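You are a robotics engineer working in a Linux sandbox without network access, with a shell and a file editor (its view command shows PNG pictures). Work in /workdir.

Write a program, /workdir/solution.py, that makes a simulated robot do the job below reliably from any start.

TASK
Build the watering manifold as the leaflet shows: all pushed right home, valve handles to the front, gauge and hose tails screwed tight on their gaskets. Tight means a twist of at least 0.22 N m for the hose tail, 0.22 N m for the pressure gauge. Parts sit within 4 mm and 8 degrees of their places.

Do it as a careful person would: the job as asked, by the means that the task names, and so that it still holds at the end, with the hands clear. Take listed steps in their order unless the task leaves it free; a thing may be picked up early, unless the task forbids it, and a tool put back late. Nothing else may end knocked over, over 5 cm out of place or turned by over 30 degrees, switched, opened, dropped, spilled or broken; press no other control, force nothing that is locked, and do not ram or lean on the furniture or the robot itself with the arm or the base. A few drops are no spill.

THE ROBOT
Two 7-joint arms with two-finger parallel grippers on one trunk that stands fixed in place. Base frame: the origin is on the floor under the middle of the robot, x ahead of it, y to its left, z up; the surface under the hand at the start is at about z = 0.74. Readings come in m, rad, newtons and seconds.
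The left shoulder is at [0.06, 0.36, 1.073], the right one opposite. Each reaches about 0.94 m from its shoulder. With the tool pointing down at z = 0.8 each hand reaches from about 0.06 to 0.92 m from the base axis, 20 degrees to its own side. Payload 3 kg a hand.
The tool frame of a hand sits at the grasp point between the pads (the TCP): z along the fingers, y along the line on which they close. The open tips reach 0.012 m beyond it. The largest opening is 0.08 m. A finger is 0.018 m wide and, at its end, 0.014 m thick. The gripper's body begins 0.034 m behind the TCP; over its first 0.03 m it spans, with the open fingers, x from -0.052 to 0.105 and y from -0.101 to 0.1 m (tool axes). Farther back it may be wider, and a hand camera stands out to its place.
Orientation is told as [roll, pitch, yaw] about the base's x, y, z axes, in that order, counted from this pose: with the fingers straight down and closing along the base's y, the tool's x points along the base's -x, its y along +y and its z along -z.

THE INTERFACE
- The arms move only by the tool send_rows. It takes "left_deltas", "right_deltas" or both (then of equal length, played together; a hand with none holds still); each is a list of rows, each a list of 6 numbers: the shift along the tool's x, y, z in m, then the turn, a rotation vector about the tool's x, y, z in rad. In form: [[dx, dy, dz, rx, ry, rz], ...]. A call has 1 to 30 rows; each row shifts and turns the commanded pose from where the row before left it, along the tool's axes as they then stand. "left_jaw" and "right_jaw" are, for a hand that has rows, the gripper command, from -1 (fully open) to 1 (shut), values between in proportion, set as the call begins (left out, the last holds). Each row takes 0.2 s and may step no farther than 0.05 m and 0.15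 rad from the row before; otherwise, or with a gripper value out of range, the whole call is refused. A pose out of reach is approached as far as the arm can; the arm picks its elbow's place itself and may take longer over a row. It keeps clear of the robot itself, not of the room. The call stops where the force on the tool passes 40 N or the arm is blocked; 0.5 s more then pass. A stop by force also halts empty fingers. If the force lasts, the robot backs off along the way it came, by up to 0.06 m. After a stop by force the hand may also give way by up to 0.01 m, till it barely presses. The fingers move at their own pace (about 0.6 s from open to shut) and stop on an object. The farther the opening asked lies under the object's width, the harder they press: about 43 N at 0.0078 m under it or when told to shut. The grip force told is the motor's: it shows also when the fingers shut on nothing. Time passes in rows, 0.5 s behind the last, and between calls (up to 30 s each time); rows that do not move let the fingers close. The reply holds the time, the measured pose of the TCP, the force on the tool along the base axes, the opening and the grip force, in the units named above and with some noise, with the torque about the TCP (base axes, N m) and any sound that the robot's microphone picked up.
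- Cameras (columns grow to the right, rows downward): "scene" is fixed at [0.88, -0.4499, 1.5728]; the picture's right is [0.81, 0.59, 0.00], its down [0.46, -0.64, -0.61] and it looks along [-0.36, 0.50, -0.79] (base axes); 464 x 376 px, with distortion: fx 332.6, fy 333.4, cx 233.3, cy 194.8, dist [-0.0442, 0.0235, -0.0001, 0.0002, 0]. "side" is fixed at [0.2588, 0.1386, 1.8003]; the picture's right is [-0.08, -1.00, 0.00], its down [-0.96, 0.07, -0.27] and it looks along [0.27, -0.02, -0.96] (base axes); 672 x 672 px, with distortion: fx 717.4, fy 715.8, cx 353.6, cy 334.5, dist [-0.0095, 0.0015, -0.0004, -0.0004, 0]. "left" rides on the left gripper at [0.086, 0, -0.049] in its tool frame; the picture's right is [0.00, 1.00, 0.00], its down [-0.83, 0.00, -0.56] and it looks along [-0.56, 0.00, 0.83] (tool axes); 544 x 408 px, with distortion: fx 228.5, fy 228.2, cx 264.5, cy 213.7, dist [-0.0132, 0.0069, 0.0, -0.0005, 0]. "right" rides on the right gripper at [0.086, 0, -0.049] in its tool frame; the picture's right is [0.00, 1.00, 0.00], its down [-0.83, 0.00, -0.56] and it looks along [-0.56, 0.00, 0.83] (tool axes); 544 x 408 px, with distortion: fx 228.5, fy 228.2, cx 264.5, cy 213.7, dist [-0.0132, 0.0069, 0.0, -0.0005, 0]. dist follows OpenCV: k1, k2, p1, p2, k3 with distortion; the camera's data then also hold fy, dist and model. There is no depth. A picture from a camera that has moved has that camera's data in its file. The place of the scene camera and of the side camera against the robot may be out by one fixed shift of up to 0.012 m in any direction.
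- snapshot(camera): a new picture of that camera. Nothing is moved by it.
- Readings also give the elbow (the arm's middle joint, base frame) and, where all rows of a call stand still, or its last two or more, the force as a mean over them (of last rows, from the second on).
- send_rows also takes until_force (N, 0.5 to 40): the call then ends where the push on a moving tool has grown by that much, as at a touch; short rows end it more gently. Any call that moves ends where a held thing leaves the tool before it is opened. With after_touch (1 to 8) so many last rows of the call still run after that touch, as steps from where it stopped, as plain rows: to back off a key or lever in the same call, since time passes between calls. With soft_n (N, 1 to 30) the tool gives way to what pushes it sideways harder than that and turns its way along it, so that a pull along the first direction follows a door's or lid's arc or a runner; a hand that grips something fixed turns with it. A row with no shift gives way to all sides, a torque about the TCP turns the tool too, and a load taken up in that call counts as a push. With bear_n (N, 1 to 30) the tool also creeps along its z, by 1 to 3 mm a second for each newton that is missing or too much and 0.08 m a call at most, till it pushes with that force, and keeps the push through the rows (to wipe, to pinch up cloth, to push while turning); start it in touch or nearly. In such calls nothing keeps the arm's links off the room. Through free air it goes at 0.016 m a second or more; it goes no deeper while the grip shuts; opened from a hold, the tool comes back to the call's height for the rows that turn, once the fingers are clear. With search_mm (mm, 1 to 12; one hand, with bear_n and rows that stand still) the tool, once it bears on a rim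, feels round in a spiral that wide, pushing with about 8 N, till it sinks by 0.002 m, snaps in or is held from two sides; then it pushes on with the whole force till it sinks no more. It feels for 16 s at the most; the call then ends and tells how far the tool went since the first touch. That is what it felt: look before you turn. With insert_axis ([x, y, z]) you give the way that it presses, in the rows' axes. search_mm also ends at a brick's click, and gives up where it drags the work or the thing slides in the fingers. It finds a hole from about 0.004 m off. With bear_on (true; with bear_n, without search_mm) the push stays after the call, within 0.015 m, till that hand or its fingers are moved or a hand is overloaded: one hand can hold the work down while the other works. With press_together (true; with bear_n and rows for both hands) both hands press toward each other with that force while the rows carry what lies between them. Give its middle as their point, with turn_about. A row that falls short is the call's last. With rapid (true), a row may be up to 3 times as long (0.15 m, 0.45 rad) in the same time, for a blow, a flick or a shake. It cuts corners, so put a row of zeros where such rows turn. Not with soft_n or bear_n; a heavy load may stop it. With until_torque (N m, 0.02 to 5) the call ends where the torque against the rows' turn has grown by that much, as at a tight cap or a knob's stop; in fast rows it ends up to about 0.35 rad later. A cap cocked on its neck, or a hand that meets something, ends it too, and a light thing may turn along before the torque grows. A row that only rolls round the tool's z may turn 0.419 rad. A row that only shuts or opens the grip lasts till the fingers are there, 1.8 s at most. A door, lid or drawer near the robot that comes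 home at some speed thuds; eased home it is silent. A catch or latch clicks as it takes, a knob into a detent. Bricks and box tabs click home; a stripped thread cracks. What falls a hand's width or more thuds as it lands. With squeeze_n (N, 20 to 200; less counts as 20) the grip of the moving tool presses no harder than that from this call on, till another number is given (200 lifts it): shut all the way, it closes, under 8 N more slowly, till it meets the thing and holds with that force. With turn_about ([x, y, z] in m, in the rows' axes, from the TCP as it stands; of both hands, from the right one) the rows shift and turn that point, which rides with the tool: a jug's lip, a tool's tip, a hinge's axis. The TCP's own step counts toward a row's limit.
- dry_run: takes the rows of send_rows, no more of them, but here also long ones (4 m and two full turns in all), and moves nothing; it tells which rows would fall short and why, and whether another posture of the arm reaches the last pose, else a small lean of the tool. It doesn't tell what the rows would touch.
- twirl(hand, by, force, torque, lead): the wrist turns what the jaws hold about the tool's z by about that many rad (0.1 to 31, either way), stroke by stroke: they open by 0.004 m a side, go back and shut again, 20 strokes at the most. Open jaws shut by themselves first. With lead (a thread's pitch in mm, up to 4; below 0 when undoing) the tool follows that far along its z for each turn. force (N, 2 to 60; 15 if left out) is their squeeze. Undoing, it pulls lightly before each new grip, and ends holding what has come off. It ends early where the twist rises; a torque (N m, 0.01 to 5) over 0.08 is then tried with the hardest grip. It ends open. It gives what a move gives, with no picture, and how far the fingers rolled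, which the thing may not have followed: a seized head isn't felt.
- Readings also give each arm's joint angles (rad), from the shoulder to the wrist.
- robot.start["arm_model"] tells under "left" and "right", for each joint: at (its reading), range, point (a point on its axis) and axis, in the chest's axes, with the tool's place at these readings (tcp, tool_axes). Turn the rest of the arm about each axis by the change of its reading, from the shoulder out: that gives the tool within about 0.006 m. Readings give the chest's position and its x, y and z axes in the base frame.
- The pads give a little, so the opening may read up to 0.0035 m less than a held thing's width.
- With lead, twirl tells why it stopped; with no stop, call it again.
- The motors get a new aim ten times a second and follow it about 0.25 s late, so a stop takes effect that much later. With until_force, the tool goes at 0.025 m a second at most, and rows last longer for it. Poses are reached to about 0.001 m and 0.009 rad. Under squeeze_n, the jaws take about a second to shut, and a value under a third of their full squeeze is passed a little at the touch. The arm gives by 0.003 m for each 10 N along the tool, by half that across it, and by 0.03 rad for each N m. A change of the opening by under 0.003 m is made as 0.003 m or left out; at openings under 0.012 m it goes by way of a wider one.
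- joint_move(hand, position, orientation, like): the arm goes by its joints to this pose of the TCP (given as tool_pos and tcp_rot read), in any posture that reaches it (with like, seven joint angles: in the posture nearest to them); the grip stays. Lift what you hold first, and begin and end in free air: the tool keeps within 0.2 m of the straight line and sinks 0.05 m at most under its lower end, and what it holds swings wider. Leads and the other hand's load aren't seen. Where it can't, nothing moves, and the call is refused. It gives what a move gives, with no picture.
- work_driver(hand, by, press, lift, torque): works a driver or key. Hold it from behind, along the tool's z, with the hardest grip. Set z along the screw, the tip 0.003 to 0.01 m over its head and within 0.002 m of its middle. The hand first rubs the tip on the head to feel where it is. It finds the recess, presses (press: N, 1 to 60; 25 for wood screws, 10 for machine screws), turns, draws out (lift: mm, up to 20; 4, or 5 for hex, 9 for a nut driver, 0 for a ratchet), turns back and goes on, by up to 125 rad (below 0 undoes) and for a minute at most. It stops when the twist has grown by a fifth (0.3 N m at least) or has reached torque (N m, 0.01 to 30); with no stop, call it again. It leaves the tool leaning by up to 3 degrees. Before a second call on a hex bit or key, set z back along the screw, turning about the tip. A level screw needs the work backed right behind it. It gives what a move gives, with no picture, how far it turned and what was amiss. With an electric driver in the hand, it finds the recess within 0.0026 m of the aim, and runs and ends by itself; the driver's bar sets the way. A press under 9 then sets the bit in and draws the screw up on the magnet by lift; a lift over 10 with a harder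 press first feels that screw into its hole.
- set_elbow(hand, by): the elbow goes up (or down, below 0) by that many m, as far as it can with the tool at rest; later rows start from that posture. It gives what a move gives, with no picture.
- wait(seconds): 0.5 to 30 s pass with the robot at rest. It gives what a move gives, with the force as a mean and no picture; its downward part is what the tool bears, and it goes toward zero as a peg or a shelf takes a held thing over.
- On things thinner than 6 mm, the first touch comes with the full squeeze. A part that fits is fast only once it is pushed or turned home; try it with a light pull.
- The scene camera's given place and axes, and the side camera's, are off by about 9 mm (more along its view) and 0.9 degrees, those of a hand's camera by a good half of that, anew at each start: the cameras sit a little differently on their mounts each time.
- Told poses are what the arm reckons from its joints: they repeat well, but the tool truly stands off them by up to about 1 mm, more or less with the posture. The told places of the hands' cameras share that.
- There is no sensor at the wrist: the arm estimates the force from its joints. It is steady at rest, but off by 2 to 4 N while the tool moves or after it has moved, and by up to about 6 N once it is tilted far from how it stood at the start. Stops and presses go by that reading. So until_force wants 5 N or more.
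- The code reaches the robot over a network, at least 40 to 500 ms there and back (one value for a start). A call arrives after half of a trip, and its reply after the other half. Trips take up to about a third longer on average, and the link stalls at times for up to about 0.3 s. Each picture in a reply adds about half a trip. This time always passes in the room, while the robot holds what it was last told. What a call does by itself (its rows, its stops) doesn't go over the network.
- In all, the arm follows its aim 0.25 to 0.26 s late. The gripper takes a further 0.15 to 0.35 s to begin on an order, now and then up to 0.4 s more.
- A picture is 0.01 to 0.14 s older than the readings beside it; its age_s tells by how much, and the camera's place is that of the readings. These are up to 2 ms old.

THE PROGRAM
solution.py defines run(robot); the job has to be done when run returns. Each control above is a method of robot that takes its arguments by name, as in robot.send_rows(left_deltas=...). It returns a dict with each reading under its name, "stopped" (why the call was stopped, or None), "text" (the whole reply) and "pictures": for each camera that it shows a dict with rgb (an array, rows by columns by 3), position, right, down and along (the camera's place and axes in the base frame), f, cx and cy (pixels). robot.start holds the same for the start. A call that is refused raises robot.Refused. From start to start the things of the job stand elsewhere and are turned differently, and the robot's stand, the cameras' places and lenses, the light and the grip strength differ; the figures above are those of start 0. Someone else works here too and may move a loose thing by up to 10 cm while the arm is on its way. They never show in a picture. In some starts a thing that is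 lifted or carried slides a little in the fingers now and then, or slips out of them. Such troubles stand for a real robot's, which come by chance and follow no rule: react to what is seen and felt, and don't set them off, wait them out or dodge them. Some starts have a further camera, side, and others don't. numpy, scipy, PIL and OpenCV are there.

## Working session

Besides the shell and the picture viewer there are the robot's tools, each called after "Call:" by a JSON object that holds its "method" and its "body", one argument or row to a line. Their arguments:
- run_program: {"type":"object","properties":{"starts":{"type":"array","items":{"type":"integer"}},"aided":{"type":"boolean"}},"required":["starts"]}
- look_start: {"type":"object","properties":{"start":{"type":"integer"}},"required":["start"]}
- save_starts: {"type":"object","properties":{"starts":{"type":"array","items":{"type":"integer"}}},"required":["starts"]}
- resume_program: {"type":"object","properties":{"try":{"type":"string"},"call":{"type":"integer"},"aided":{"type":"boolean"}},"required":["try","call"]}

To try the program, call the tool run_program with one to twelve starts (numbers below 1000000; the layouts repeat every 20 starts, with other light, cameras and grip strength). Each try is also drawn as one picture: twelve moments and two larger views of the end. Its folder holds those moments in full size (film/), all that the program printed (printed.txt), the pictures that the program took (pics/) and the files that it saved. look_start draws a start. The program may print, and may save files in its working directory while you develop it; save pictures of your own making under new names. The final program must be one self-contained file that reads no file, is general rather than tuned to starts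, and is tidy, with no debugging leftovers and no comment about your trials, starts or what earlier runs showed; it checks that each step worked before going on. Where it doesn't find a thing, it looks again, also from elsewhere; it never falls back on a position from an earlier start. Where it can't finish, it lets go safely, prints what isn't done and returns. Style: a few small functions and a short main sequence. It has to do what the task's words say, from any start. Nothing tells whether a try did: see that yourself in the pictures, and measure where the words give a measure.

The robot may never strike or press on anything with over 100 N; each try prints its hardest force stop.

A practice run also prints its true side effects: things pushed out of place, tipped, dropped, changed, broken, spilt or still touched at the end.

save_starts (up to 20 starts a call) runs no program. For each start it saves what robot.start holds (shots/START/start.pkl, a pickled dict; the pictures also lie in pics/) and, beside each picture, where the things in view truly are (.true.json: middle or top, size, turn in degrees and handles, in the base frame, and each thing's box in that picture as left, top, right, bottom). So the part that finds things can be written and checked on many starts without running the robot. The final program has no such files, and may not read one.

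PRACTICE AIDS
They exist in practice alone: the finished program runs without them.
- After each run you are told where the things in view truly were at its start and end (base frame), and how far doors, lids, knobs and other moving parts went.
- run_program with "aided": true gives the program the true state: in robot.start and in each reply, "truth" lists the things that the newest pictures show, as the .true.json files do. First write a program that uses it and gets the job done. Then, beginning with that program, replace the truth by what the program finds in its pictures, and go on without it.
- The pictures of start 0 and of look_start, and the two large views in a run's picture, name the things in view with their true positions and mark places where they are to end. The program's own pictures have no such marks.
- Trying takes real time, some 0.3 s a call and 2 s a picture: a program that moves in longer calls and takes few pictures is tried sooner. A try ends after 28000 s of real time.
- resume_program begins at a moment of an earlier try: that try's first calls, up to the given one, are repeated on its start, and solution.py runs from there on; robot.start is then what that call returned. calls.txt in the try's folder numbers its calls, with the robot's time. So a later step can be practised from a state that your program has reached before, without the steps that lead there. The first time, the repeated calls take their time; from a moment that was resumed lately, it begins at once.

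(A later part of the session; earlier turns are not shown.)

```bash
cd /workdir; cat src/e_find.py src/f_bench.py src/j_main.py
```

```text
# ---------------------------------------------------------------- finding things

@dataclass(eq=False)
class Thing:
    name: str
    pose: Pose
    mounted: bool = False  # on the manifold, finished or not
    fitted: bool = False

    @property
    def shape(self):
        return SHAPES[self.name]

    @property
    def middle(self):
        return self.pose @ self.shape.inside.mean(0)

    @property
    def skin(self):
        return self.pose @ self.shape.skin


class Evidence:
    """For each small cell of the space over the table: how much of each paint the views see in it."""
    CELL, LOW, COUNT, RIM = 0.004, np.array([0.16, -0.6, TABLE + 0.002]), (200, 330, 21), 70

    def __init__(self, views):
        self.doubt = 0.0  # for each spot: what is taken off the score of anything that seems to be there
        self.ground = self.LOW + np.moveaxis(np.indices((*self.COUNT[:2], 1)), 0, -1)[:, :, 0] * self.CELL
        layers = []
        for level in range(self.COUNT[2]):
            points, seen, count = self.ground + UP * level * self.CELL, 0, 0.3
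            for view in views:
                pixels = view.project(points)
                shown = view.sample(view.open_view(), pixels)[..., None]
                seen, count = seen + shown * view.sample(view.paints(), pixels), count + shown
            layers.append(np.moveaxis(seen / count, -1, 0))
        self.paint = np.pad(np.stack(layers, 1), [(0, 0), (0, 0), (self.RIM,) * 2, (self.RIM,) * 2])
        self.paint[HUES['table']] = np.minimum(self.paint[HUES['table']] / 0.3, 1)  # a few views tell that a cell is empty
        self.empty = self.paint[HUES['table'], :, self.RIM:-self.RIM, self.RIM:-self.RIM] > 0.5
        _, patches = cv2.connectedComponents(self.empty[0].astype(np.uint8))
        self.bare = patches == np.bincount(patches[self.empty[0]], minlength=1).argmax()

    def near(self, points, distance):
        """The spots that have one of those points over them, give or take that distance."""
        return cKDTree(points[:, :2]).query(self.ground[..., :2], distance_upper_bound=distance)[0] < distance

    def mean(self, points, colours):
        """The mean of those paints at those points, for each shift of the points over the table."""
        cells = np.round((points - UP * self.LOW[2]) / self.CELL).astype(int) + [self.RIM, self.RIM, 0]
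        kept = (points[:, 2] > TABLE) & (cells[:, 2] < self.COUNT[2])
        return sum(self.paint[colour, z, x:x + self.COUNT[0], y:y + self.COUNT[1]]
                   for (x, y, z), colour in zip(cells[kept], colours[kept])) / kept.sum()

    def scores(self, shape, pose):
        own, beside = [self.mean(pose @ points, shape.colours(points)) for points in (shape.inside, shape.around)]
        hollow, free = [self.mean(pose @ points, np.full(len(points), HUES['table']))
                        for points in (shape.inside, shape.around)]
        return own - 0.4 * beside + 0.5 * (free - hollow) - self.doubt

    def candidates(self, name, poses, others):
        """Likely places for such a thing that are clear of the others, with their scores, the best first."""
        scores = np.array([self.scores(SHAPES[name], pose) - 0.1 * (pose.axis[2] < 0.9) for pose in poses])
        scores *= distance_transform_edt(~self.bare) * self.CELL < 0.06
        axes = np.array([pose.axis for pose in poses])
        for _ in range(200):
            choice, *cell = np.unravel_index(scores.argmax(), scores.shape)
            spot, score = self.ground[tuple(cell)], scores.max()
            if score < 0.3:
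                return
            thing = Thing(name, poses[choice].moved(spot * [1, 1, 0]))
            near = [range(max(k - 3, 0), min(k + 4, count)) for k, count in zip(cell, self.COUNT)]
            scores[np.ix_(axes @ axes[choice] > 0.7, *near)] = 0
            if not any(overlap(thing, other) for other in others):
                yield score, thing


def overlap(thing, other):
    """Whether the thing takes the other's space. A gasket is so thin that much of it is close to what it lies on."""
    shared = np.mean(other.shape.distance(other.pose.inverse() @ thing.pose @ thing.shape.inside) < 0.001)
    return shared > (0.45 if thing.name == 'gasket' else 0.08)


def likeness(thing, views):
    """The share of a thing's place that has the thing's colours in the views."""
    points, shares = thing.pose @ thing.shape.inside, []
    for view in views:
        paints = view.sample(view.paints(), view.project(points))
        shares += list(paints[np.arange(len(points)), thing.shape.colours(thing.shape.inside)][view.shows(points)])
    return np.mean(shares) if shares else 0.0


def resting_poses(name):
    """The ways in which a part may rest on the table with its middle over the origin, upright first."""
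    shape, yaws = SHAPES[name], np.arange(12) * np.pi / 6
    poses = [frame(yaw=yaw) for yaw in (yaws if 'valve' in name else [0])]
    for tilt, roll in LYING.get(name.split()[-1], []):
        poses += [frame(yaw=yaw, pitch=deg(tilt)) @ frame(yaw=deg(roll)) for yaw in (yaws if tilt < 180 else [0])]
    return [grounded(shape, pose.moved(-(pose @ shape.inside.mean(0)))) for pose in poses]


def grounded(shape, pose):
    return pose.moved(UP * (TABLE - (pose @ shape.edges[:, :3])[:, 2].min()))


def nudged(pose, values):
    """The pose after a shift and a turn about its own origin, in base axes."""
    return Pose(pose.pos + values[:3], turn(values[3:]) @ pose.rot)


def calibrate(arm, views, things):
    """Finds how the arm's camera sits on its mount, and with it the true places of things that stand on the table."""
    def place(values):
        arm.camera.mount = values[:6]
        return [nudged(thing.pose, np.r_[x, y, 0, 0, 0, yaw]) for thing, (x, y, yaw) in zip(things, values[6:].reshape(-1, 3))]

    spread = np.r_[[0.01] * 3, [0.006] * 3, [0.008, 0.008, 0.04] * len(things)]
    values, met = fit_edges(views, [thing.shape for thing in things], place, np.r_[arm.camera.mount, 0 * spread[6:]],
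                            spread, (14, 11, 8, 6, 4, 3, 2, 1.5, 1.5))
    for thing, pose in zip(things, place(values)):
        thing.pose = pose
    return met


def refine(thing, views, reaches=(4, 3, 2, 1.5), spread=(0.004, 0.004, 0, 0, 0, 0.3)):
    """Lays a thing on the edges in the views that show it best. Returns the share of its contours that was met."""
    def place(values):
        return [Pose(middle + values[:3], turn(values[3:])) @ thing.pose.moved(-middle)]

    upright = thing.pose.axis[2] > 0.9
    middle = thing.pose.pos if upright else thing.middle
    spread = np.multiply(spread, [1, 1, 1, 1, 1, thing.name.endswith(('valve', 'strip')) or not upright])
    views = sorted(views, key=lambda view: np.linalg.norm(view.pose.pos - middle) + (not view.shows(thing.middle[None])[0]))[:6]
    values, met = fit_edges(views, [thing.shape], place, np.zeros(6), spread, reaches)
    thing.pose = place(values)[0]
    return met


def search(name, count, evidence, views, others, level):
    """Rated guesses for count such parts at that level over the table. One that doesn't rest plainly may lean on something."""
    others, poses = list(others), [pose.moved(UP * level) for pose in resting_poses(name)]
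    for score, thing in itertools.islice(evidence.candidates(name, poses, others), count + 5):
        met = refine(thing, views)
        if thing.pose.tilt < 0.1 and score + met > 1.5:
            others.append(thing)
            count -= 1
        else:
            leaning = replace(thing)
            freely = refine(leaning, views, (8, 6, 4, 3, 2, 1.5), (0.004, 0.004, 0.004, 0.15, 0.15, 0.3))
            if freely > met + 0.1:
                thing, met = leaning, freely
        yield score + met, thing
        if not count:
            return
# ---------------------------------------------------------------- the table and what stands on it

# The parts in the leaflet's order, each with its place on the manifold.
LEAFLET = [('stop end', frame(y=-0.194, z=0.036, yaw=deg(-90), pitch=deg(90))),
           *[('riser', frame(y=y, z=0.055)) for y in SOCKETS],
           *[(name, frame(y=y, z=0.101, yaw=np.pi))
             for name, y in zip(('red valve', 'blue valve', 'yellow valve', 'adaptor'), SOCKETS)],
           *[('gasket', frame(y=y, z=z)) for y, z in zip(SOCKETS, (0.165, 0.165, 0.165, 0.139))],
           *[('hose tail', frame(y=y, z=0.1665)) for y in SOCKETS[:3]],
           ('gauge', frame(y=SOCKETS[3], z=0.1405))]
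DULL = ('adaptor', 'stop end', 'gasket')


class Bench:
    """The two arms and what is known about the table: its fixtures, the parts, and clutter that is in the way."""

    def __init__(self, robot):
        readings = dict(robot.start)
        self.arms = [Arm(robot, name, readings) for name in ('left', 'right')]
        self.fixtures, self.parts, self.surveys, self.calibrated = [], [], 0, False
        self.clutter = self.spots = np.zeros((0, 3))

    def other(self, arm):
        return self.arms[arm is self.arms[0]]

    def loose(self, name=None):
        return [part for part in self.parts if not part.fitted and name in (None, part.name)]

    def points(self, without=()):
        """Points on everything that a hand could touch."""
        return np.vstack([self.clutter] + [thing.skin for thing in self.fixtures + self.parts if thing not in without])

    def find_fixtures(self, evidence, known=()):
        """Finds the manifold, unless it is known, and the strip of pegs, roughly."""
        found = list(known)
        for name, yaws in (('manifold', range(-20, 21, 2)), ('peg strip', range(-90, 90, 4)))[len(found):]:
            _, thing = next(evidence.candidates(name, [frame(z=TABLE, yaw=deg(yaw)) for yaw in yaws], found), (0, None))
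            if thing is None:
                raise Trouble(f'the {name} is not in sight')
            found.append(thing)
        self.fixtures = found

    def doubts(self, evidence):
        """No part is sought out of reach, and few lie off the table or on a large thing such as the leaflet."""
        fixed = evidence.near(np.vstack([thing.skin for thing in self.fixtures]), 0.03)
        large = distance_transform_edt(~(evidence.bare | fixed)) * evidence.CELL > 0.04
        reached = evidence.near(np.array([arm.linkage.points[0] for arm in self.arms]), 0.8)
        return 0.3 * evidence.near(evidence.ground[large], 0.06) + ~reached

    def find_parts(self, evidence, views):
        """Finds the loose parts: gaskets on their pegs, bright parts, dull ones, and then any that lie on a board."""
        rings = [Thing('gasket', self.fixtures[1].pose @ peg) for peg in PEGS]
        self.parts = [part for part in self.parts if part.mounted] + [ring for ring in rings if darkness(ring, views) > 0.4]
        wanted = Counter(name for name, _ in LEAFLET) - Counter(part.name for part in self.parts)
        evidence.doubt, guesses = self.doubts(evidence), []
        for level, dull in itertools.product((0, 0.01), (False, True)):
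            guesses += [guess for name, count in wanted.items() if count and dull == (name in DULL)
                        for guess in search(name, count, evidence, views, self.fixtures + self.parts, level)]
            for rating, thing in sorted(guesses, key=lambda guess: -guess[0]):
                likely = rating > (1.0 if dull and level else 1.3)
                if likely and wanted[thing.name] and not any(overlap(thing, part) for part in self.parts):
                    wanted[thing.name] -= 1
                    self.parts.append(thing)

    def map_table(self, evidence):
        """Notes the spots of bare table. Whatever else hides the table is clutter, as tall as a leaning leaflet."""
        ground, empty, bare = evidence.ground, evidence.empty, evidence.bare
        self.spots, self.clutter = ground[distance_transform_edt(bare) * evidence.CELL > 0.05][::7], np.zeros((0, 3))
        hidden = np.maximum.accumulate(bare, axis=0) & ~bare & ~evidence.near(self.points(), 0.03)
        hidden = cv2.morphologyEx(hidden.astype(np.uint8), cv2.MORPH_OPEN, np.ones((5, 5)))
        slope = 0.05 + 1.8 * cv2.dilate(np.cumsum(hidden, axis=0) * evidence.CELL, np.ones((1, 21)))
        heights = hidden * np.where(empty.any(0), empty.argmax(0) * evidence.CELL + 0.01, np.minimum(slope, 0.28))
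        shell = [(heights > z) & (cv2.erode(heights, np.ones((7, 7))) < z + 0.012) for z in np.arange(24) * 0.012]
        self.clutter = np.vstack([ground[::3, ::3][layer[::3, ::3]] + UP * k * 0.012 for k, layer in enumerate(shell)])


def darkness(ring, views):
    """How much darker a gasket's place is than the wood beside it, in the median view."""
    angles = np.arange(24) * np.pi / 12
    circle = np.c_[np.cos(angles), np.sin(angles), 0 * angles]
    shares = []
    for view in views:
        if view.shows(ring.pose @ (circle * 0.02)).all():
            own, peg = [np.median(view.sample(view.rgb, view.project(ring.pose @ (circle * radius + UP * 0.001))))
                        for radius in (0.015, 0.006)]
            shares.append(1 - own / max(peg, 1))
    return np.median(shares) if shares else 0
# ---------------------------------------------------------------- the job

def free_hands(bench):
    """Puts what is still held back where it was taken, and lifts both hands."""
    for arm in bench.arms:
        plan = arm.load
        with suppress(Trouble):
            if plan and arm.read('width') > 0.02 and not plan.thing.mounted:
                if apart(arm.pose, plan.seat()) < 0.05:
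                    arm.move(plan.seat(0.05), 0.005)
                put_down(bench, replace(plan, goal=plan.thing.pose, way=UP))
        with suppress(Trouble):
            let_go(arm)
            arm.move(arm.aim.raised(1.0))


def persist(bench, what, *steps):
    """Does the last of the steps. If it fails, frees the hands and does them all, a few times over."""
    for attempt in range(12):
        try:
            for step in steps if attempt else steps[-1:]:
                step()
            return
        except Trouble as trouble:
            print(f'{what}: {trouble}')
            free_hands(bench)
    raise Trouble(what)


def fit(bench, name, place):
    """Fits one part. After a mishap it first finds out whether the part has stayed on its stem, and where all else is."""
    home = bench.fixtures[0].pose @ place
    stems = [part for part in bench.parts if part.fitted and part.name != 'gasket'
             and np.linalg.norm((part.pose.pos - home.pos)[:2]) < 0.02]
    stem = max(stems, key=lambda part: part.pose.pos[2], default=bench.fixtures[0])
    work = {'gasket': lay_gasket, 'hose tail': screw_on, 'gauge': screw_on}.get(name, push_on)

    def take_stock():
        stayed = (feel_for_gasket if name == 'gasket' else look_at_stem)(bench, name, home, stem)
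        bench.parts = [part for part in bench.parts if part.fitted or not part.mounted] + ([stayed] if stayed else [])
        survey(bench)

    persist(bench, f'fitting the {name}', take_stock, lambda: work(bench, name, home, stem))


def run(robot):
    bench = Bench(robot)
    try:
        persist(bench, 'finding the parts', lambda: survey(bench))
        for name, place in LEAFLET:
            fit(bench, name, place)
    except Trouble as trouble:
        print(f'not done: {trouble}, and what comes after it')
    for arm in bench.arms:
        with suppress(Trouble):
            park(bench, arm)
```

```bash
cd /workdir; cat src/g_plan.py src/h_look.py
```

```text
# ---------------------------------------------------------------- planning

@dataclass
class Kind:
    """How a part is handled."""
    height: float  # where it is gripped, over its foot
    width: float  # its width there
    depth: float  # how far it goes onto its stem
    slide: float  # how far it may slide in the fingers and still be held


KINDS = {'end': Kind(0.022, 0.032, 0.022, 0.02), 'riser': Kind(0.058, 0.026, 0.0275, 0.02),
         'valve': Kind(0.05, 0.04, 0.024, 0.02), 'fallen valve': Kind(0.078, 0.026, 0, 0),
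         'gasket': Kind(0.005, 0.034, 0.014, 0), 'fallen gasket': Kind(0.0135, 0.034, 0.014, 0),
         'adaptor': Kind(0.028, 0.036, 0.024, 0.02), 'tail': Kind(0.018, 0.034, 0.0105, 0.01),
         'gauge': Kind(0.046, 0.05, 0.0105, 0.01)}
PITCHES = deg([0, -15, 15, -27, 27, 42, 55])
SPINS = [frame(yaw=yaw) for yaw in deg(np.arange(0, 360, 15))]
PLAY = 0.016  # by this much the jaws are wider than a part when they come and go
TOUCH = 0.0022  # a smaller gap counts as touching
SHIFT_COST, TWIST_COST = 5, 2


def kind(thing):
    """A fallen valve has its handle in the way and is taken by its spigot; a gasket off its peg, by the very tips."""
    name, pose = thing.name.split()[-1], thing.pose
    fallen = {'valve': pose.tilt > 1, 'gasket': pose.tilt > 0.05 or pose.pos[2] < TABLE + 0.017}.get(name)
    return KINDS['fallen ' + name if fallen else name]


@dataclass
class Plan:
    """An arm takes a thing by a grip (the tool in the thing's frame) and brings it to a goal, against a way."""
    cost: float
    arm: Arm
    thing: Thing
    grip: Pose
    opening: float
    goal: Pose
    way: np.ndarray
    seeming: np.ndarray = None  # how far off the thing seemed in the hand's camera just after it was gripped

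    def seat(self, out=0.0):
        """The pose of the tool when the thing is that far from its goal."""
        return (self.goal @ self.grip).moved(self.way * out)

    def gap(self):
        """How far the held thing still is from its goal."""
        return (self.arm.pose.pos - self.seat().pos) @ self.way

    def poses(self):
        return way_in(self.thing.pose @ self.grip, UP) + way_in(self.seat(), self.way)


def way_in(pose, way):
    """The poses on the way to a pose, the last first: from above, and then against that way."""
    return [pose.moved(way * out + UP * up) for out, up in ((0, 0), (0.02, 0), (0.045, 0), (0.045, 0.04), (0.045, 0.08))]


def lowest(pose, boxes):
    return (pose @ corners(boxes))[:, 2].min() - TABLE


def clearance(poses, boxes, *clouds):
    """For each pose of the tool and each cloud of points: how far the tool's boxes stay from it, up to 2 cm."""
    points, owners = np.vstack(clouds), np.repeat(np.arange(len(clouds)), [len(cloud) for cloud in clouds])
    low, high = boxes[:, 0].min(0) - 0.02, boxes[:, 1].max(0) + 0.02
    gaps = np.full((len(poses), len(clouds)), 0.02)
    for pose, row in zip(poses, gaps):
        local = pose.inverse() @ points
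        near = np.flatnonzero((local[:, 0] > low[0]) & (local[:, 0] < high[0]))
        near = near[((local[near] > low) & (local[near] < high)).all(1)]
        beyond = np.maximum(boxes[:, None, 0] - local[near], local[near] - boxes[:, None, 1])
        np.minimum.at(row, owners[near], beyond.max(-1).min(0))
    return gaps


def crowding(gaps):
    """The cost of such gaps: the first is that to what is fixed, the others are to parts that could be shifted."""
    if gaps[0] < TOUCH:
        return np.inf
    return SHIFT_COST * np.sum(gaps < TOUCH) + 3 * max(1 - gaps[gaps >= TOUCH].min() / 0.012, 0) ** 2


def costs(arm, poses, way, boxes, clouds):
    """How awkward each pose is for the arm, when it comes in against that way; infinite where it can't."""
    keys = np.round([np.r_[pose.pos * 10, pose.rot.ravel()] for pose in poses], 2) + 0.0
    _, first, back = np.unique(keys, axis=0, return_index=True, return_inverse=True)
    poses, cost = [poses[k] for k in first], np.full(len(first), np.inf)
    angles, slack = arm.linkage.solve(poses)
    slack = np.minimum(slack, arm.linkage.solve([pose.moved(way * 0.04 + UP * 0.06) for pose in poses])[1])
    elbow_room = cKDTree(np.vstack(clouds)).query(arm.linkage.forward(angles)[2][:, 5])[0]
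    clouds = [cloud[np.linalg.norm(cloud - poses[0].pos, axis=1) < 0.36] for cloud in clouds]
    for k in np.flatnonzero((slack > 0.04) & (elbow_room > 0.075)):
        if lowest(poses[k], boxes) > 0.001:
            lean = np.pi - poses[k].tilt
            cost[k] = (crowding(clearance(way_in(poses[k], way), boxes, *clouds).min(0)) + lean * (0.6 + 0.4 * lean)
                       + 0.1 * abs(angles[k, 6]) + 2 * max(1 - slack[k] / 0.4, 0) ** 2)
    return cost[back.ravel()]


def grips(thing, pitches, anyhow):
    """The ways to take a thing, across its axis or else anyhow: poses of the tool in the thing's frame."""
    back = kind(thing).height * (thing.name == 'gasket')  # a gasket stays ahead of the pads' middle at any pitch
    points, axis = [thing.pose @ (UP * (kind(thing).height - back))], thing.pose.axis
    if anyhow:
        points, yaws = [thing.middle + axis * shift for shift in (0, -0.008, 0.008)], deg(np.arange(0, 360, 15))
    elif 'valve' in thing.name and axis[2] > 0.9:
        yaws = thing.pose.yaw + deg([-30, -15, 0, 15, 30, 150, 165, 180, 195, 210])
    elif abs(axis[2]) < 0.99:
        yaws = np.arctan2(axis[1], axis[0]) + deg([0, 180])
    else:
        yaws = thing.pose.yaw + deg(np.arange(0, 360, 30 if thing.name == 'gasket' else 15))
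    levels = [0.002 - lowest(hand([0, 0, 0], 0, pitch), hand_boxes(OPEN)) for pitch in pitches]
    return [thing.pose.inverse() @ (hand(point, yaw, pitch) @ frame(z=-back)).raised(level)
            for point in points for yaw in yaws for pitch, level in zip(pitches, levels)]


def best_plan(bench, arms, things, goals, way, pitches=PITCHES, limit=np.inf, anyhow=False):
    """The least awkward way to bring one of the things to one of the goals, or None if it costs more than limit."""
    best = None
    for choice in (pitches[:1], pitches[1:]):
        for arm, thing in itertools.product(arms, things) if len(choice) else ():
            options, opening = grips(thing, choice, anyhow), OPEN if anyhow else kind(thing).width + PLAY
            boxes, others = hand_boxes(opening), [part for part in bench.loose() if part is not thing]
            skins = [part.skin for part in others]
            taking = costs(arm, [thing.pose @ grip for grip in options], UP, boxes, [bench.points(others), *skins])
            usable = [k for k in np.argsort(taking)[:10 if anyhow else None] if taking[k] < limit]
            if usable:
                placing = costs(arm, [goal @ options[k] for k in usable for goal in goals], way, boxes,
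                                [bench.points(bench.loose()), *skins])
                total = taking[usable, None] + placing.reshape(len(usable), -1)
                k, goal = np.unravel_index(total.argmin(), total.shape)
                if total.min() < limit:
                    limit = total.min()
                    best = Plan(limit, arm, thing, options[usable[k]], opening, goals[goal], way)
        if limit < 1.3:
            break
    return best


def blockers(bench, poses, opening, but=None):
    """The loose parts that the hand would touch at those poses."""
    return [part for part in bench.loose()
            if part is not but and clearance(poses, hand_boxes(opening), part.skin).min() < TOUCH]


def free_spots(bench, thing, busy):
    """A few spots with room around them, off the busy poses of a hand, by preference in reach of both arms."""
    spots = bench.spots[:, :2]
    room = cKDTree(np.vstack([bench.points()] + [pose @ corners(hand_boxes(OPEN)) for pose in busy])[:, :2]).query(spots)[0]
    reach = np.array([np.linalg.norm(spots - arm.linkage.points[0, :2], axis=1) for arm in bench.arms])
    merit = np.minimum(room, 0.1) - 0.4 * np.maximum(reach.max(0) - 0.74, 0) - 0.4 * np.maximum(0.36 - reach.min(0), 0)
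    merit = np.where(room > 0.05, merit - 0.02 * np.linalg.norm(spots - thing.middle[:2], axis=1), -np.inf)
    for _ in range(4):
        best = spots[merit.argmax()]
        if np.isfinite(merit.max()):
            yield np.r_[best, 0]
        merit[np.linalg.norm(spots - best, axis=1) < 0.1] = -np.inf


def plan_aside(bench, thing, busy, anyhow):
    """A plan for putting a thing on a free spot, or None. Held across its axis, it is turned as upright as can be."""
    centred = thing.pose.moved(-thing.middle)
    hinge = unit(np.cross(centred.axis + X * 1e-6, UP))
    swings = [0] if anyhow else [centred.tilt] + [swing for swing in deg([87, 76, 0]) if swing < centred.tilt - 0.01]
    for swing, spot in itertools.product(swings, list(free_spots(bench, thing, busy))):
        turned = grounded(thing.shape, Pose(spot * 0, turn(hinge * swing)) @ centred)
        goals = [(spin @ turned).moved(spot + UP * 0.001) for spin in SPINS]
        plan = best_plan(bench, bench.arms, [thing], goals, UP, limit=SHIFT_COST, anyhow=anyhow)
        if plan:
            return plan
    return None


def holding_width(stem):
    return 0.036 if 'valve' in stem.name else 0.046


def swept(nut):
    """Points on the space through which a hand passes while it twirls the nut."""
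    tool = nut.pose @ hand(UP * kind(nut).height)
    return np.array([tool @ (np.hypot(*np.abs(box[:, :2]).max(0)) * part * spin.rot[0] + UP * box[1, 2])
                     for box in hand_boxes(kind(nut).width + 0.008) for part in (0.6, 0.8, 1) for spin in SPINS])


def hold_path(bench, arm, stem, nut):
    """The way on which an arm, camera down, comes to hold a valve by its handle or the adaptor by its foot.

    It stays under the other hand, which twirls the nut. Returns the cost and the poses; these are None if there is no way.
    """
    front, boxes = bench.fixtures[0].pose.yaw, hand_boxes(holding_width(stem))
    seats = [nut.pose @ spin @ hand(UP * kind(nut).height) for spin in SPINS]
    if np.isinf(costs(bench.other(arm), seats, UP, hand_boxes(OPEN), [bench.points(bench.loose() + [stem])])).all():
        return np.inf, None
    if 'valve' in stem.name:
        point, yaws = frame(*stem.pose.pos, front) @ (-0.0355, 0, 0.0175), {0: 0, 5: 0.5, -5: 0.5}
    else:
        point, yaws = stem.pose @ (0, 0, 0.006), {yaw: yaw / 200 for yaw in (15, 25, 35, 45, 60, 75, 90)}
    clouds = [np.vstack([bench.points(bench.loose()), nut.skin, swept(nut)])] + [part.skin for part in bench.loose()]
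    options = []
    for yaw, pitch in itertools.product(yaws, (-62, -66, -70, -74, -77)):
        hold = hand(point, front + deg(yaw), deg(pitch))
        path = [hold @ frame(z=-0.008 - out) for out in (0.11, 0.07, 0.035, 0.015, 0)]
        cost = crowding(clearance(path, boxes, *clouds).min(0)) + yaws[yaw]
        upright = [path[1].moved(UP * 0.04)] + path[1:]
        slack = arm.linkage.solve(upright)[1].min()
        if slack > 0.04:
            options.append((cost + max(1 - slack / 0.2, 0), upright, True))
        twisted = [hand(path[0].pos + [-0.02, 0.15 * arm.side, 0.08], front, deg(-30))] + path
        options.append((cost + TWIST_COST, twisted, False))
    for cost, path, sure in sorted(options, key=lambda option: option[0]):
        if np.isfinite(cost) and (sure or arm.reaches(path)):
            return cost, path
    return np.inf, None
# ---------------------------------------------------------------- getting about and looking

# Where the left hand looks from (x, y, yaw, pitch); the right one mirrors it.
OUTLOOKS = ((0.4, 0.42, 0, 0.35), (0.62, 0.4, 0, 0.55), (0.7, 0.26, -1.3, 0.55), (0.62, 0.1, 0, 0.55), (0.4, 0.14, 0, 0.35))
CAMERA_AT, CAMERA_ALONG = np.array([0.086, 0, -0.049]), np.array([-0.56, 0, 0.83])
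NEAR, FAR = (4, 3, 2, 1.5), (16, 12, 8, 5, 3, 2, 1.5)  # how far, in pixels, edges are sought in each round of a fit


def cross(bench, arm, goal, opening=None):
    """Takes the hand up, across and down to goal, nowhere higher than it takes to stay clear of everything."""
    path, posture = arm.route(goal)
    held = arm.load.grip.inverse() @ arm.load.thing.shape.skin if arm.load else np.array([-Y, Y]) * 0.04
    boxes = np.vstack([hand_boxes(OPEN), [[held.min(0) - 0.012, held.max(0) + 0.012]]])
    points = bench.points(without=[arm.load.thing] if arm.load else [])

    def clear(pose):
        return lowest(pose, boxes) > 0.08 and clearance([pose], boxes, points).min() > 0.015

    needed = [next((level for level in np.arange(0.84, 1.08, 0.01) if clear(pose.raised(level))), 1.08) for pose in path]
    rows = np.arange(len(path))
    path = [pose.raised(np.max(needed - 0.025 * np.maximum(abs(rows - row) - 1, 0))) for row, pose in enumerate(path)]
    if path[0].pos[2] > arm.aim.pos[2]:
        arm.move(path[0])
    arm.swing(path, posture, opening)
    if path[-1].pos[2] > goal.pos[2]:
        arm.move(goal)


def park(bench, arm):
    goal = hand([0.33, 0.56 * arm.side, 1.08])
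    if np.linalg.norm(arm.aim.pos - goal.pos) > 0.02:
        cross(bench, arm, goal)


def travel(bench, arm, goal, opening=None):
    if not bench.other(arm).busy:
        park(bench, bench.other(arm))
    cross(bench, arm, goal, opening)


def look_from(bench, arm, choices):
    """For each list of poses, a view from the first one that is in easy reach and clear."""
    views = []
    for poses in choices:
        good = (arm.linkage.solve(poses)[1] > 0.15) & (clearance(poses, hand_boxes(OPEN), bench.points())[:, 0] > 0.015)
        if good.any():
            travel(bench, arm, poses[good.argmax()], OPEN)
            views.append(arm.look())
    return views


def aimed(point, yaw, pitch, distance):
    """The pose of the tool in which its camera looks at a point."""
    tool = hand([0, 0, 0], yaw, pitch)
    return tool.moved(point - tool @ (CAMERA_AT + distance * CAMERA_ALONG))


def learn_camera(bench, arm):
    """Looks at the manifold and the strip from several sides to learn how the camera sits. Returns the views."""
    middle, views = bench.fixtures[1].pose.pos + [0.04, 0, 0.02], []
    for further in (0, 0.03, 0.06):
        views += look_from(bench, arm, [
            [aimed(middle + Y * aside * arm.side, yaw * less * arm.side, pitch, 0.21 + further)
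             for aside in (0, 0.05, 0.1, 0.15) for less in (1, 0.8)]
            for yaw, pitch in ((1, 0), (0, 0), (0, 0.6), (-1.3, 0.15), (-2.6, 0.3))])
        if calibrate(arm, views, bench.fixtures) > 0.55:
            return views
        arm.camera.mount = np.zeros(6)
        bench.find_fixtures(Evidence(views))
    raise Trouble(f'the {arm.name} camera does not show the manifold as it should be')


def survey(bench):
    """Looks over the whole table, each time from somewhat other places, and takes stock."""
    views, shift = [], (0, 0.4, -0.4)[bench.surveys % 3]
    bench.surveys += 1
    for arm in bench.arms:
        own = look_from(bench, arm, [[hand([x, y * arm.side, 1.04], (yaw + more) * arm.side, pitch) for more in (shift, 0)]
                                     for x, y, yaw, pitch in OUTLOOKS])
        arm.camera.learn_green(own)
        views += own
    evidence = Evidence(views)
    if bench.calibrated:
        bench.find_fixtures(evidence, known=bench.fixtures[:1])
        refine(bench.fixtures[1], views, FAR)
    else:
        bench.find_fixtures(evidence)
        bench.map_table(evidence)
        for arm in reversed(bench.arms):
            views += learn_camera(bench, arm)
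        evidence, bench.calibrated = Evidence(views), True
    bench.find_parts(evidence, views)
    bench.map_table(evidence)


def check_unmoved(bench, view):
    """Makes sure that the view shows no bare table where a loose part is thought to be."""
    for part in bench.loose():
        points = part.pose @ part.shape.inside
        points = points[view.shows(points) & (np.linalg.norm(points - view.pose.pos, axis=1) < 0.3)]
        if len(points) > 40 and view.sample(view.paints(), view.project(points))[:, HUES['table']].mean() > 0.5:
            raise Trouble(f'the {part.name} is not where it was')


def locate(thing, view):
    """Lays a loose part on its edges in the view, seeking further off if they are not where they were expected."""
    expected = thing.pose
    for reaches in (NEAR, FAR):
        if refine(thing, [view], reaches) > 0.35:
            return
        thing.pose = expected
    raise Trouble(f'the {thing.name} is not seen where it should be')


def sighting(name, home, views):
    """Such a part as the views show it on its stem, however far on and however turned; None if it is not there."""
    yaws = deg(np.arange(0, 360, 20)) if 'valve' in name else [0]
    seated = Thing(name, home, mounted=True)
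    outs = np.arange(0, kind(seated).depth + 0.002, 0.004)
    guesses = [replace(seated, pose=home @ frame(z=out, yaw=yaw)) for out in outs for yaw in yaws]
    guesses = sorted(guesses, key=lambda guess: -likeness(guess, views))[:4] + [seated]
    spread = np.r_[0.001 + 0.002 * np.abs(home.axis), 0.03, 0.03, 0.15]
    ratings = [(refine(guess, views, NEAR, spread), likeness(guess, views)) for guess in guesses]
    best = np.argmax(np.sum(ratings, axis=1))
    return guesses[best] if np.prod(ratings[best]) > 0.1 else None


def look_at_stem(bench, name, home, stem):
    """Looks from two sides whether such a part has stayed on its stem. Returns it, or None."""
    arm = bench.arms[int(home.pos[1] < 0)]
    bench.parts.append(Thing(name, home, mounted=True))
    views = look_from(bench, arm, [[aimed(home.pos + UP * 0.02, yaw * less, 0.15, distance)
                                    for distance in (0.2, 0.23, 0.27) for less in (1, 0.6)] for yaw in (-0.7, 0.7)])
    return sighting(name, home, views)


def misplacement(stem, home, view):
    """How far sideways from home the view shows the mouth of the stem."""
    seen, mouth = replace(stem), home @ (UP * 0.01)
    lean = 0.03 * stem.fitted
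    if refine(seen, [view], NEAR, (0.0015, 0.0015, 0.0005, lean, lean, 5 * lean)) < 0.35:
        return np.zeros(3)
    shift = seen.pose @ (stem.pose.inverse() @ mouth) - mouth
    return shift - home.axis * (shift @ home.axis)


def slid(grip, values):
    """The grip after the thing has shifted along the tool's axes and tipped between the pads."""
    return grip @ frame(*values[:3], pitch=values[3]).inverse()


def in_hand(view, plan, values, spread):
    """Fits the held thing to a view. Returns how it has slid, and the share of its contours that was met."""
    return fit_edges([view], [plan.thing.shape], lambda values: [view.tool @ slid(plan.grip, values).inverse()],
                     values, np.array(spread))


def check_grip(view, plan):
    """Corrects the grip if the view shows that the thing has slid since it was taken."""
    then, now = [unit(-UP @ tool.rot * [1, 0, 1]) for tool in (plan.thing.pose @ plan.grip, view.tool)]
    downs = [now] if now @ then > 0.9 else [then, unit(then + now), now]
    _, kept = in_hand(view, plan, plan.seeming, (0.0003, 0.0003, 0.0003, 0.005))
    fits = [in_hand(view, plan, plan.seeming + np.r_[down * slide, pitch], (0.0003, 0.0003, 0.001, 0.03))
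            for down in downs for slide in np.arange(0, kind(plan.thing).slide, 0.003) for pitch in np.arange(-3, 4) * 0.08]
    values, met = max(fits, key=lambda fit: fit[1])
    if met > kept + 0.15 and (kept < 0.2 or plan.thing.name != 'stop end'):  # the cap shows little more than a circle
        plan.grip = slid(plan.grip, values - plan.seeming)


def gasket_slide(view, plan):
    """How far the view shows the held gasket below its place between the pads."""
    rings = {slide: Thing('gasket', view.tool @ frame(z=slide) @ plan.grip.inverse()) for slide in np.arange(-2, 16) / 1000}
    slide = max(rings, key=lambda slide: likeness(rings[slide], [view]))
    return slide if likeness(rings[slide], [view]) > 0.45 else np.inf
```

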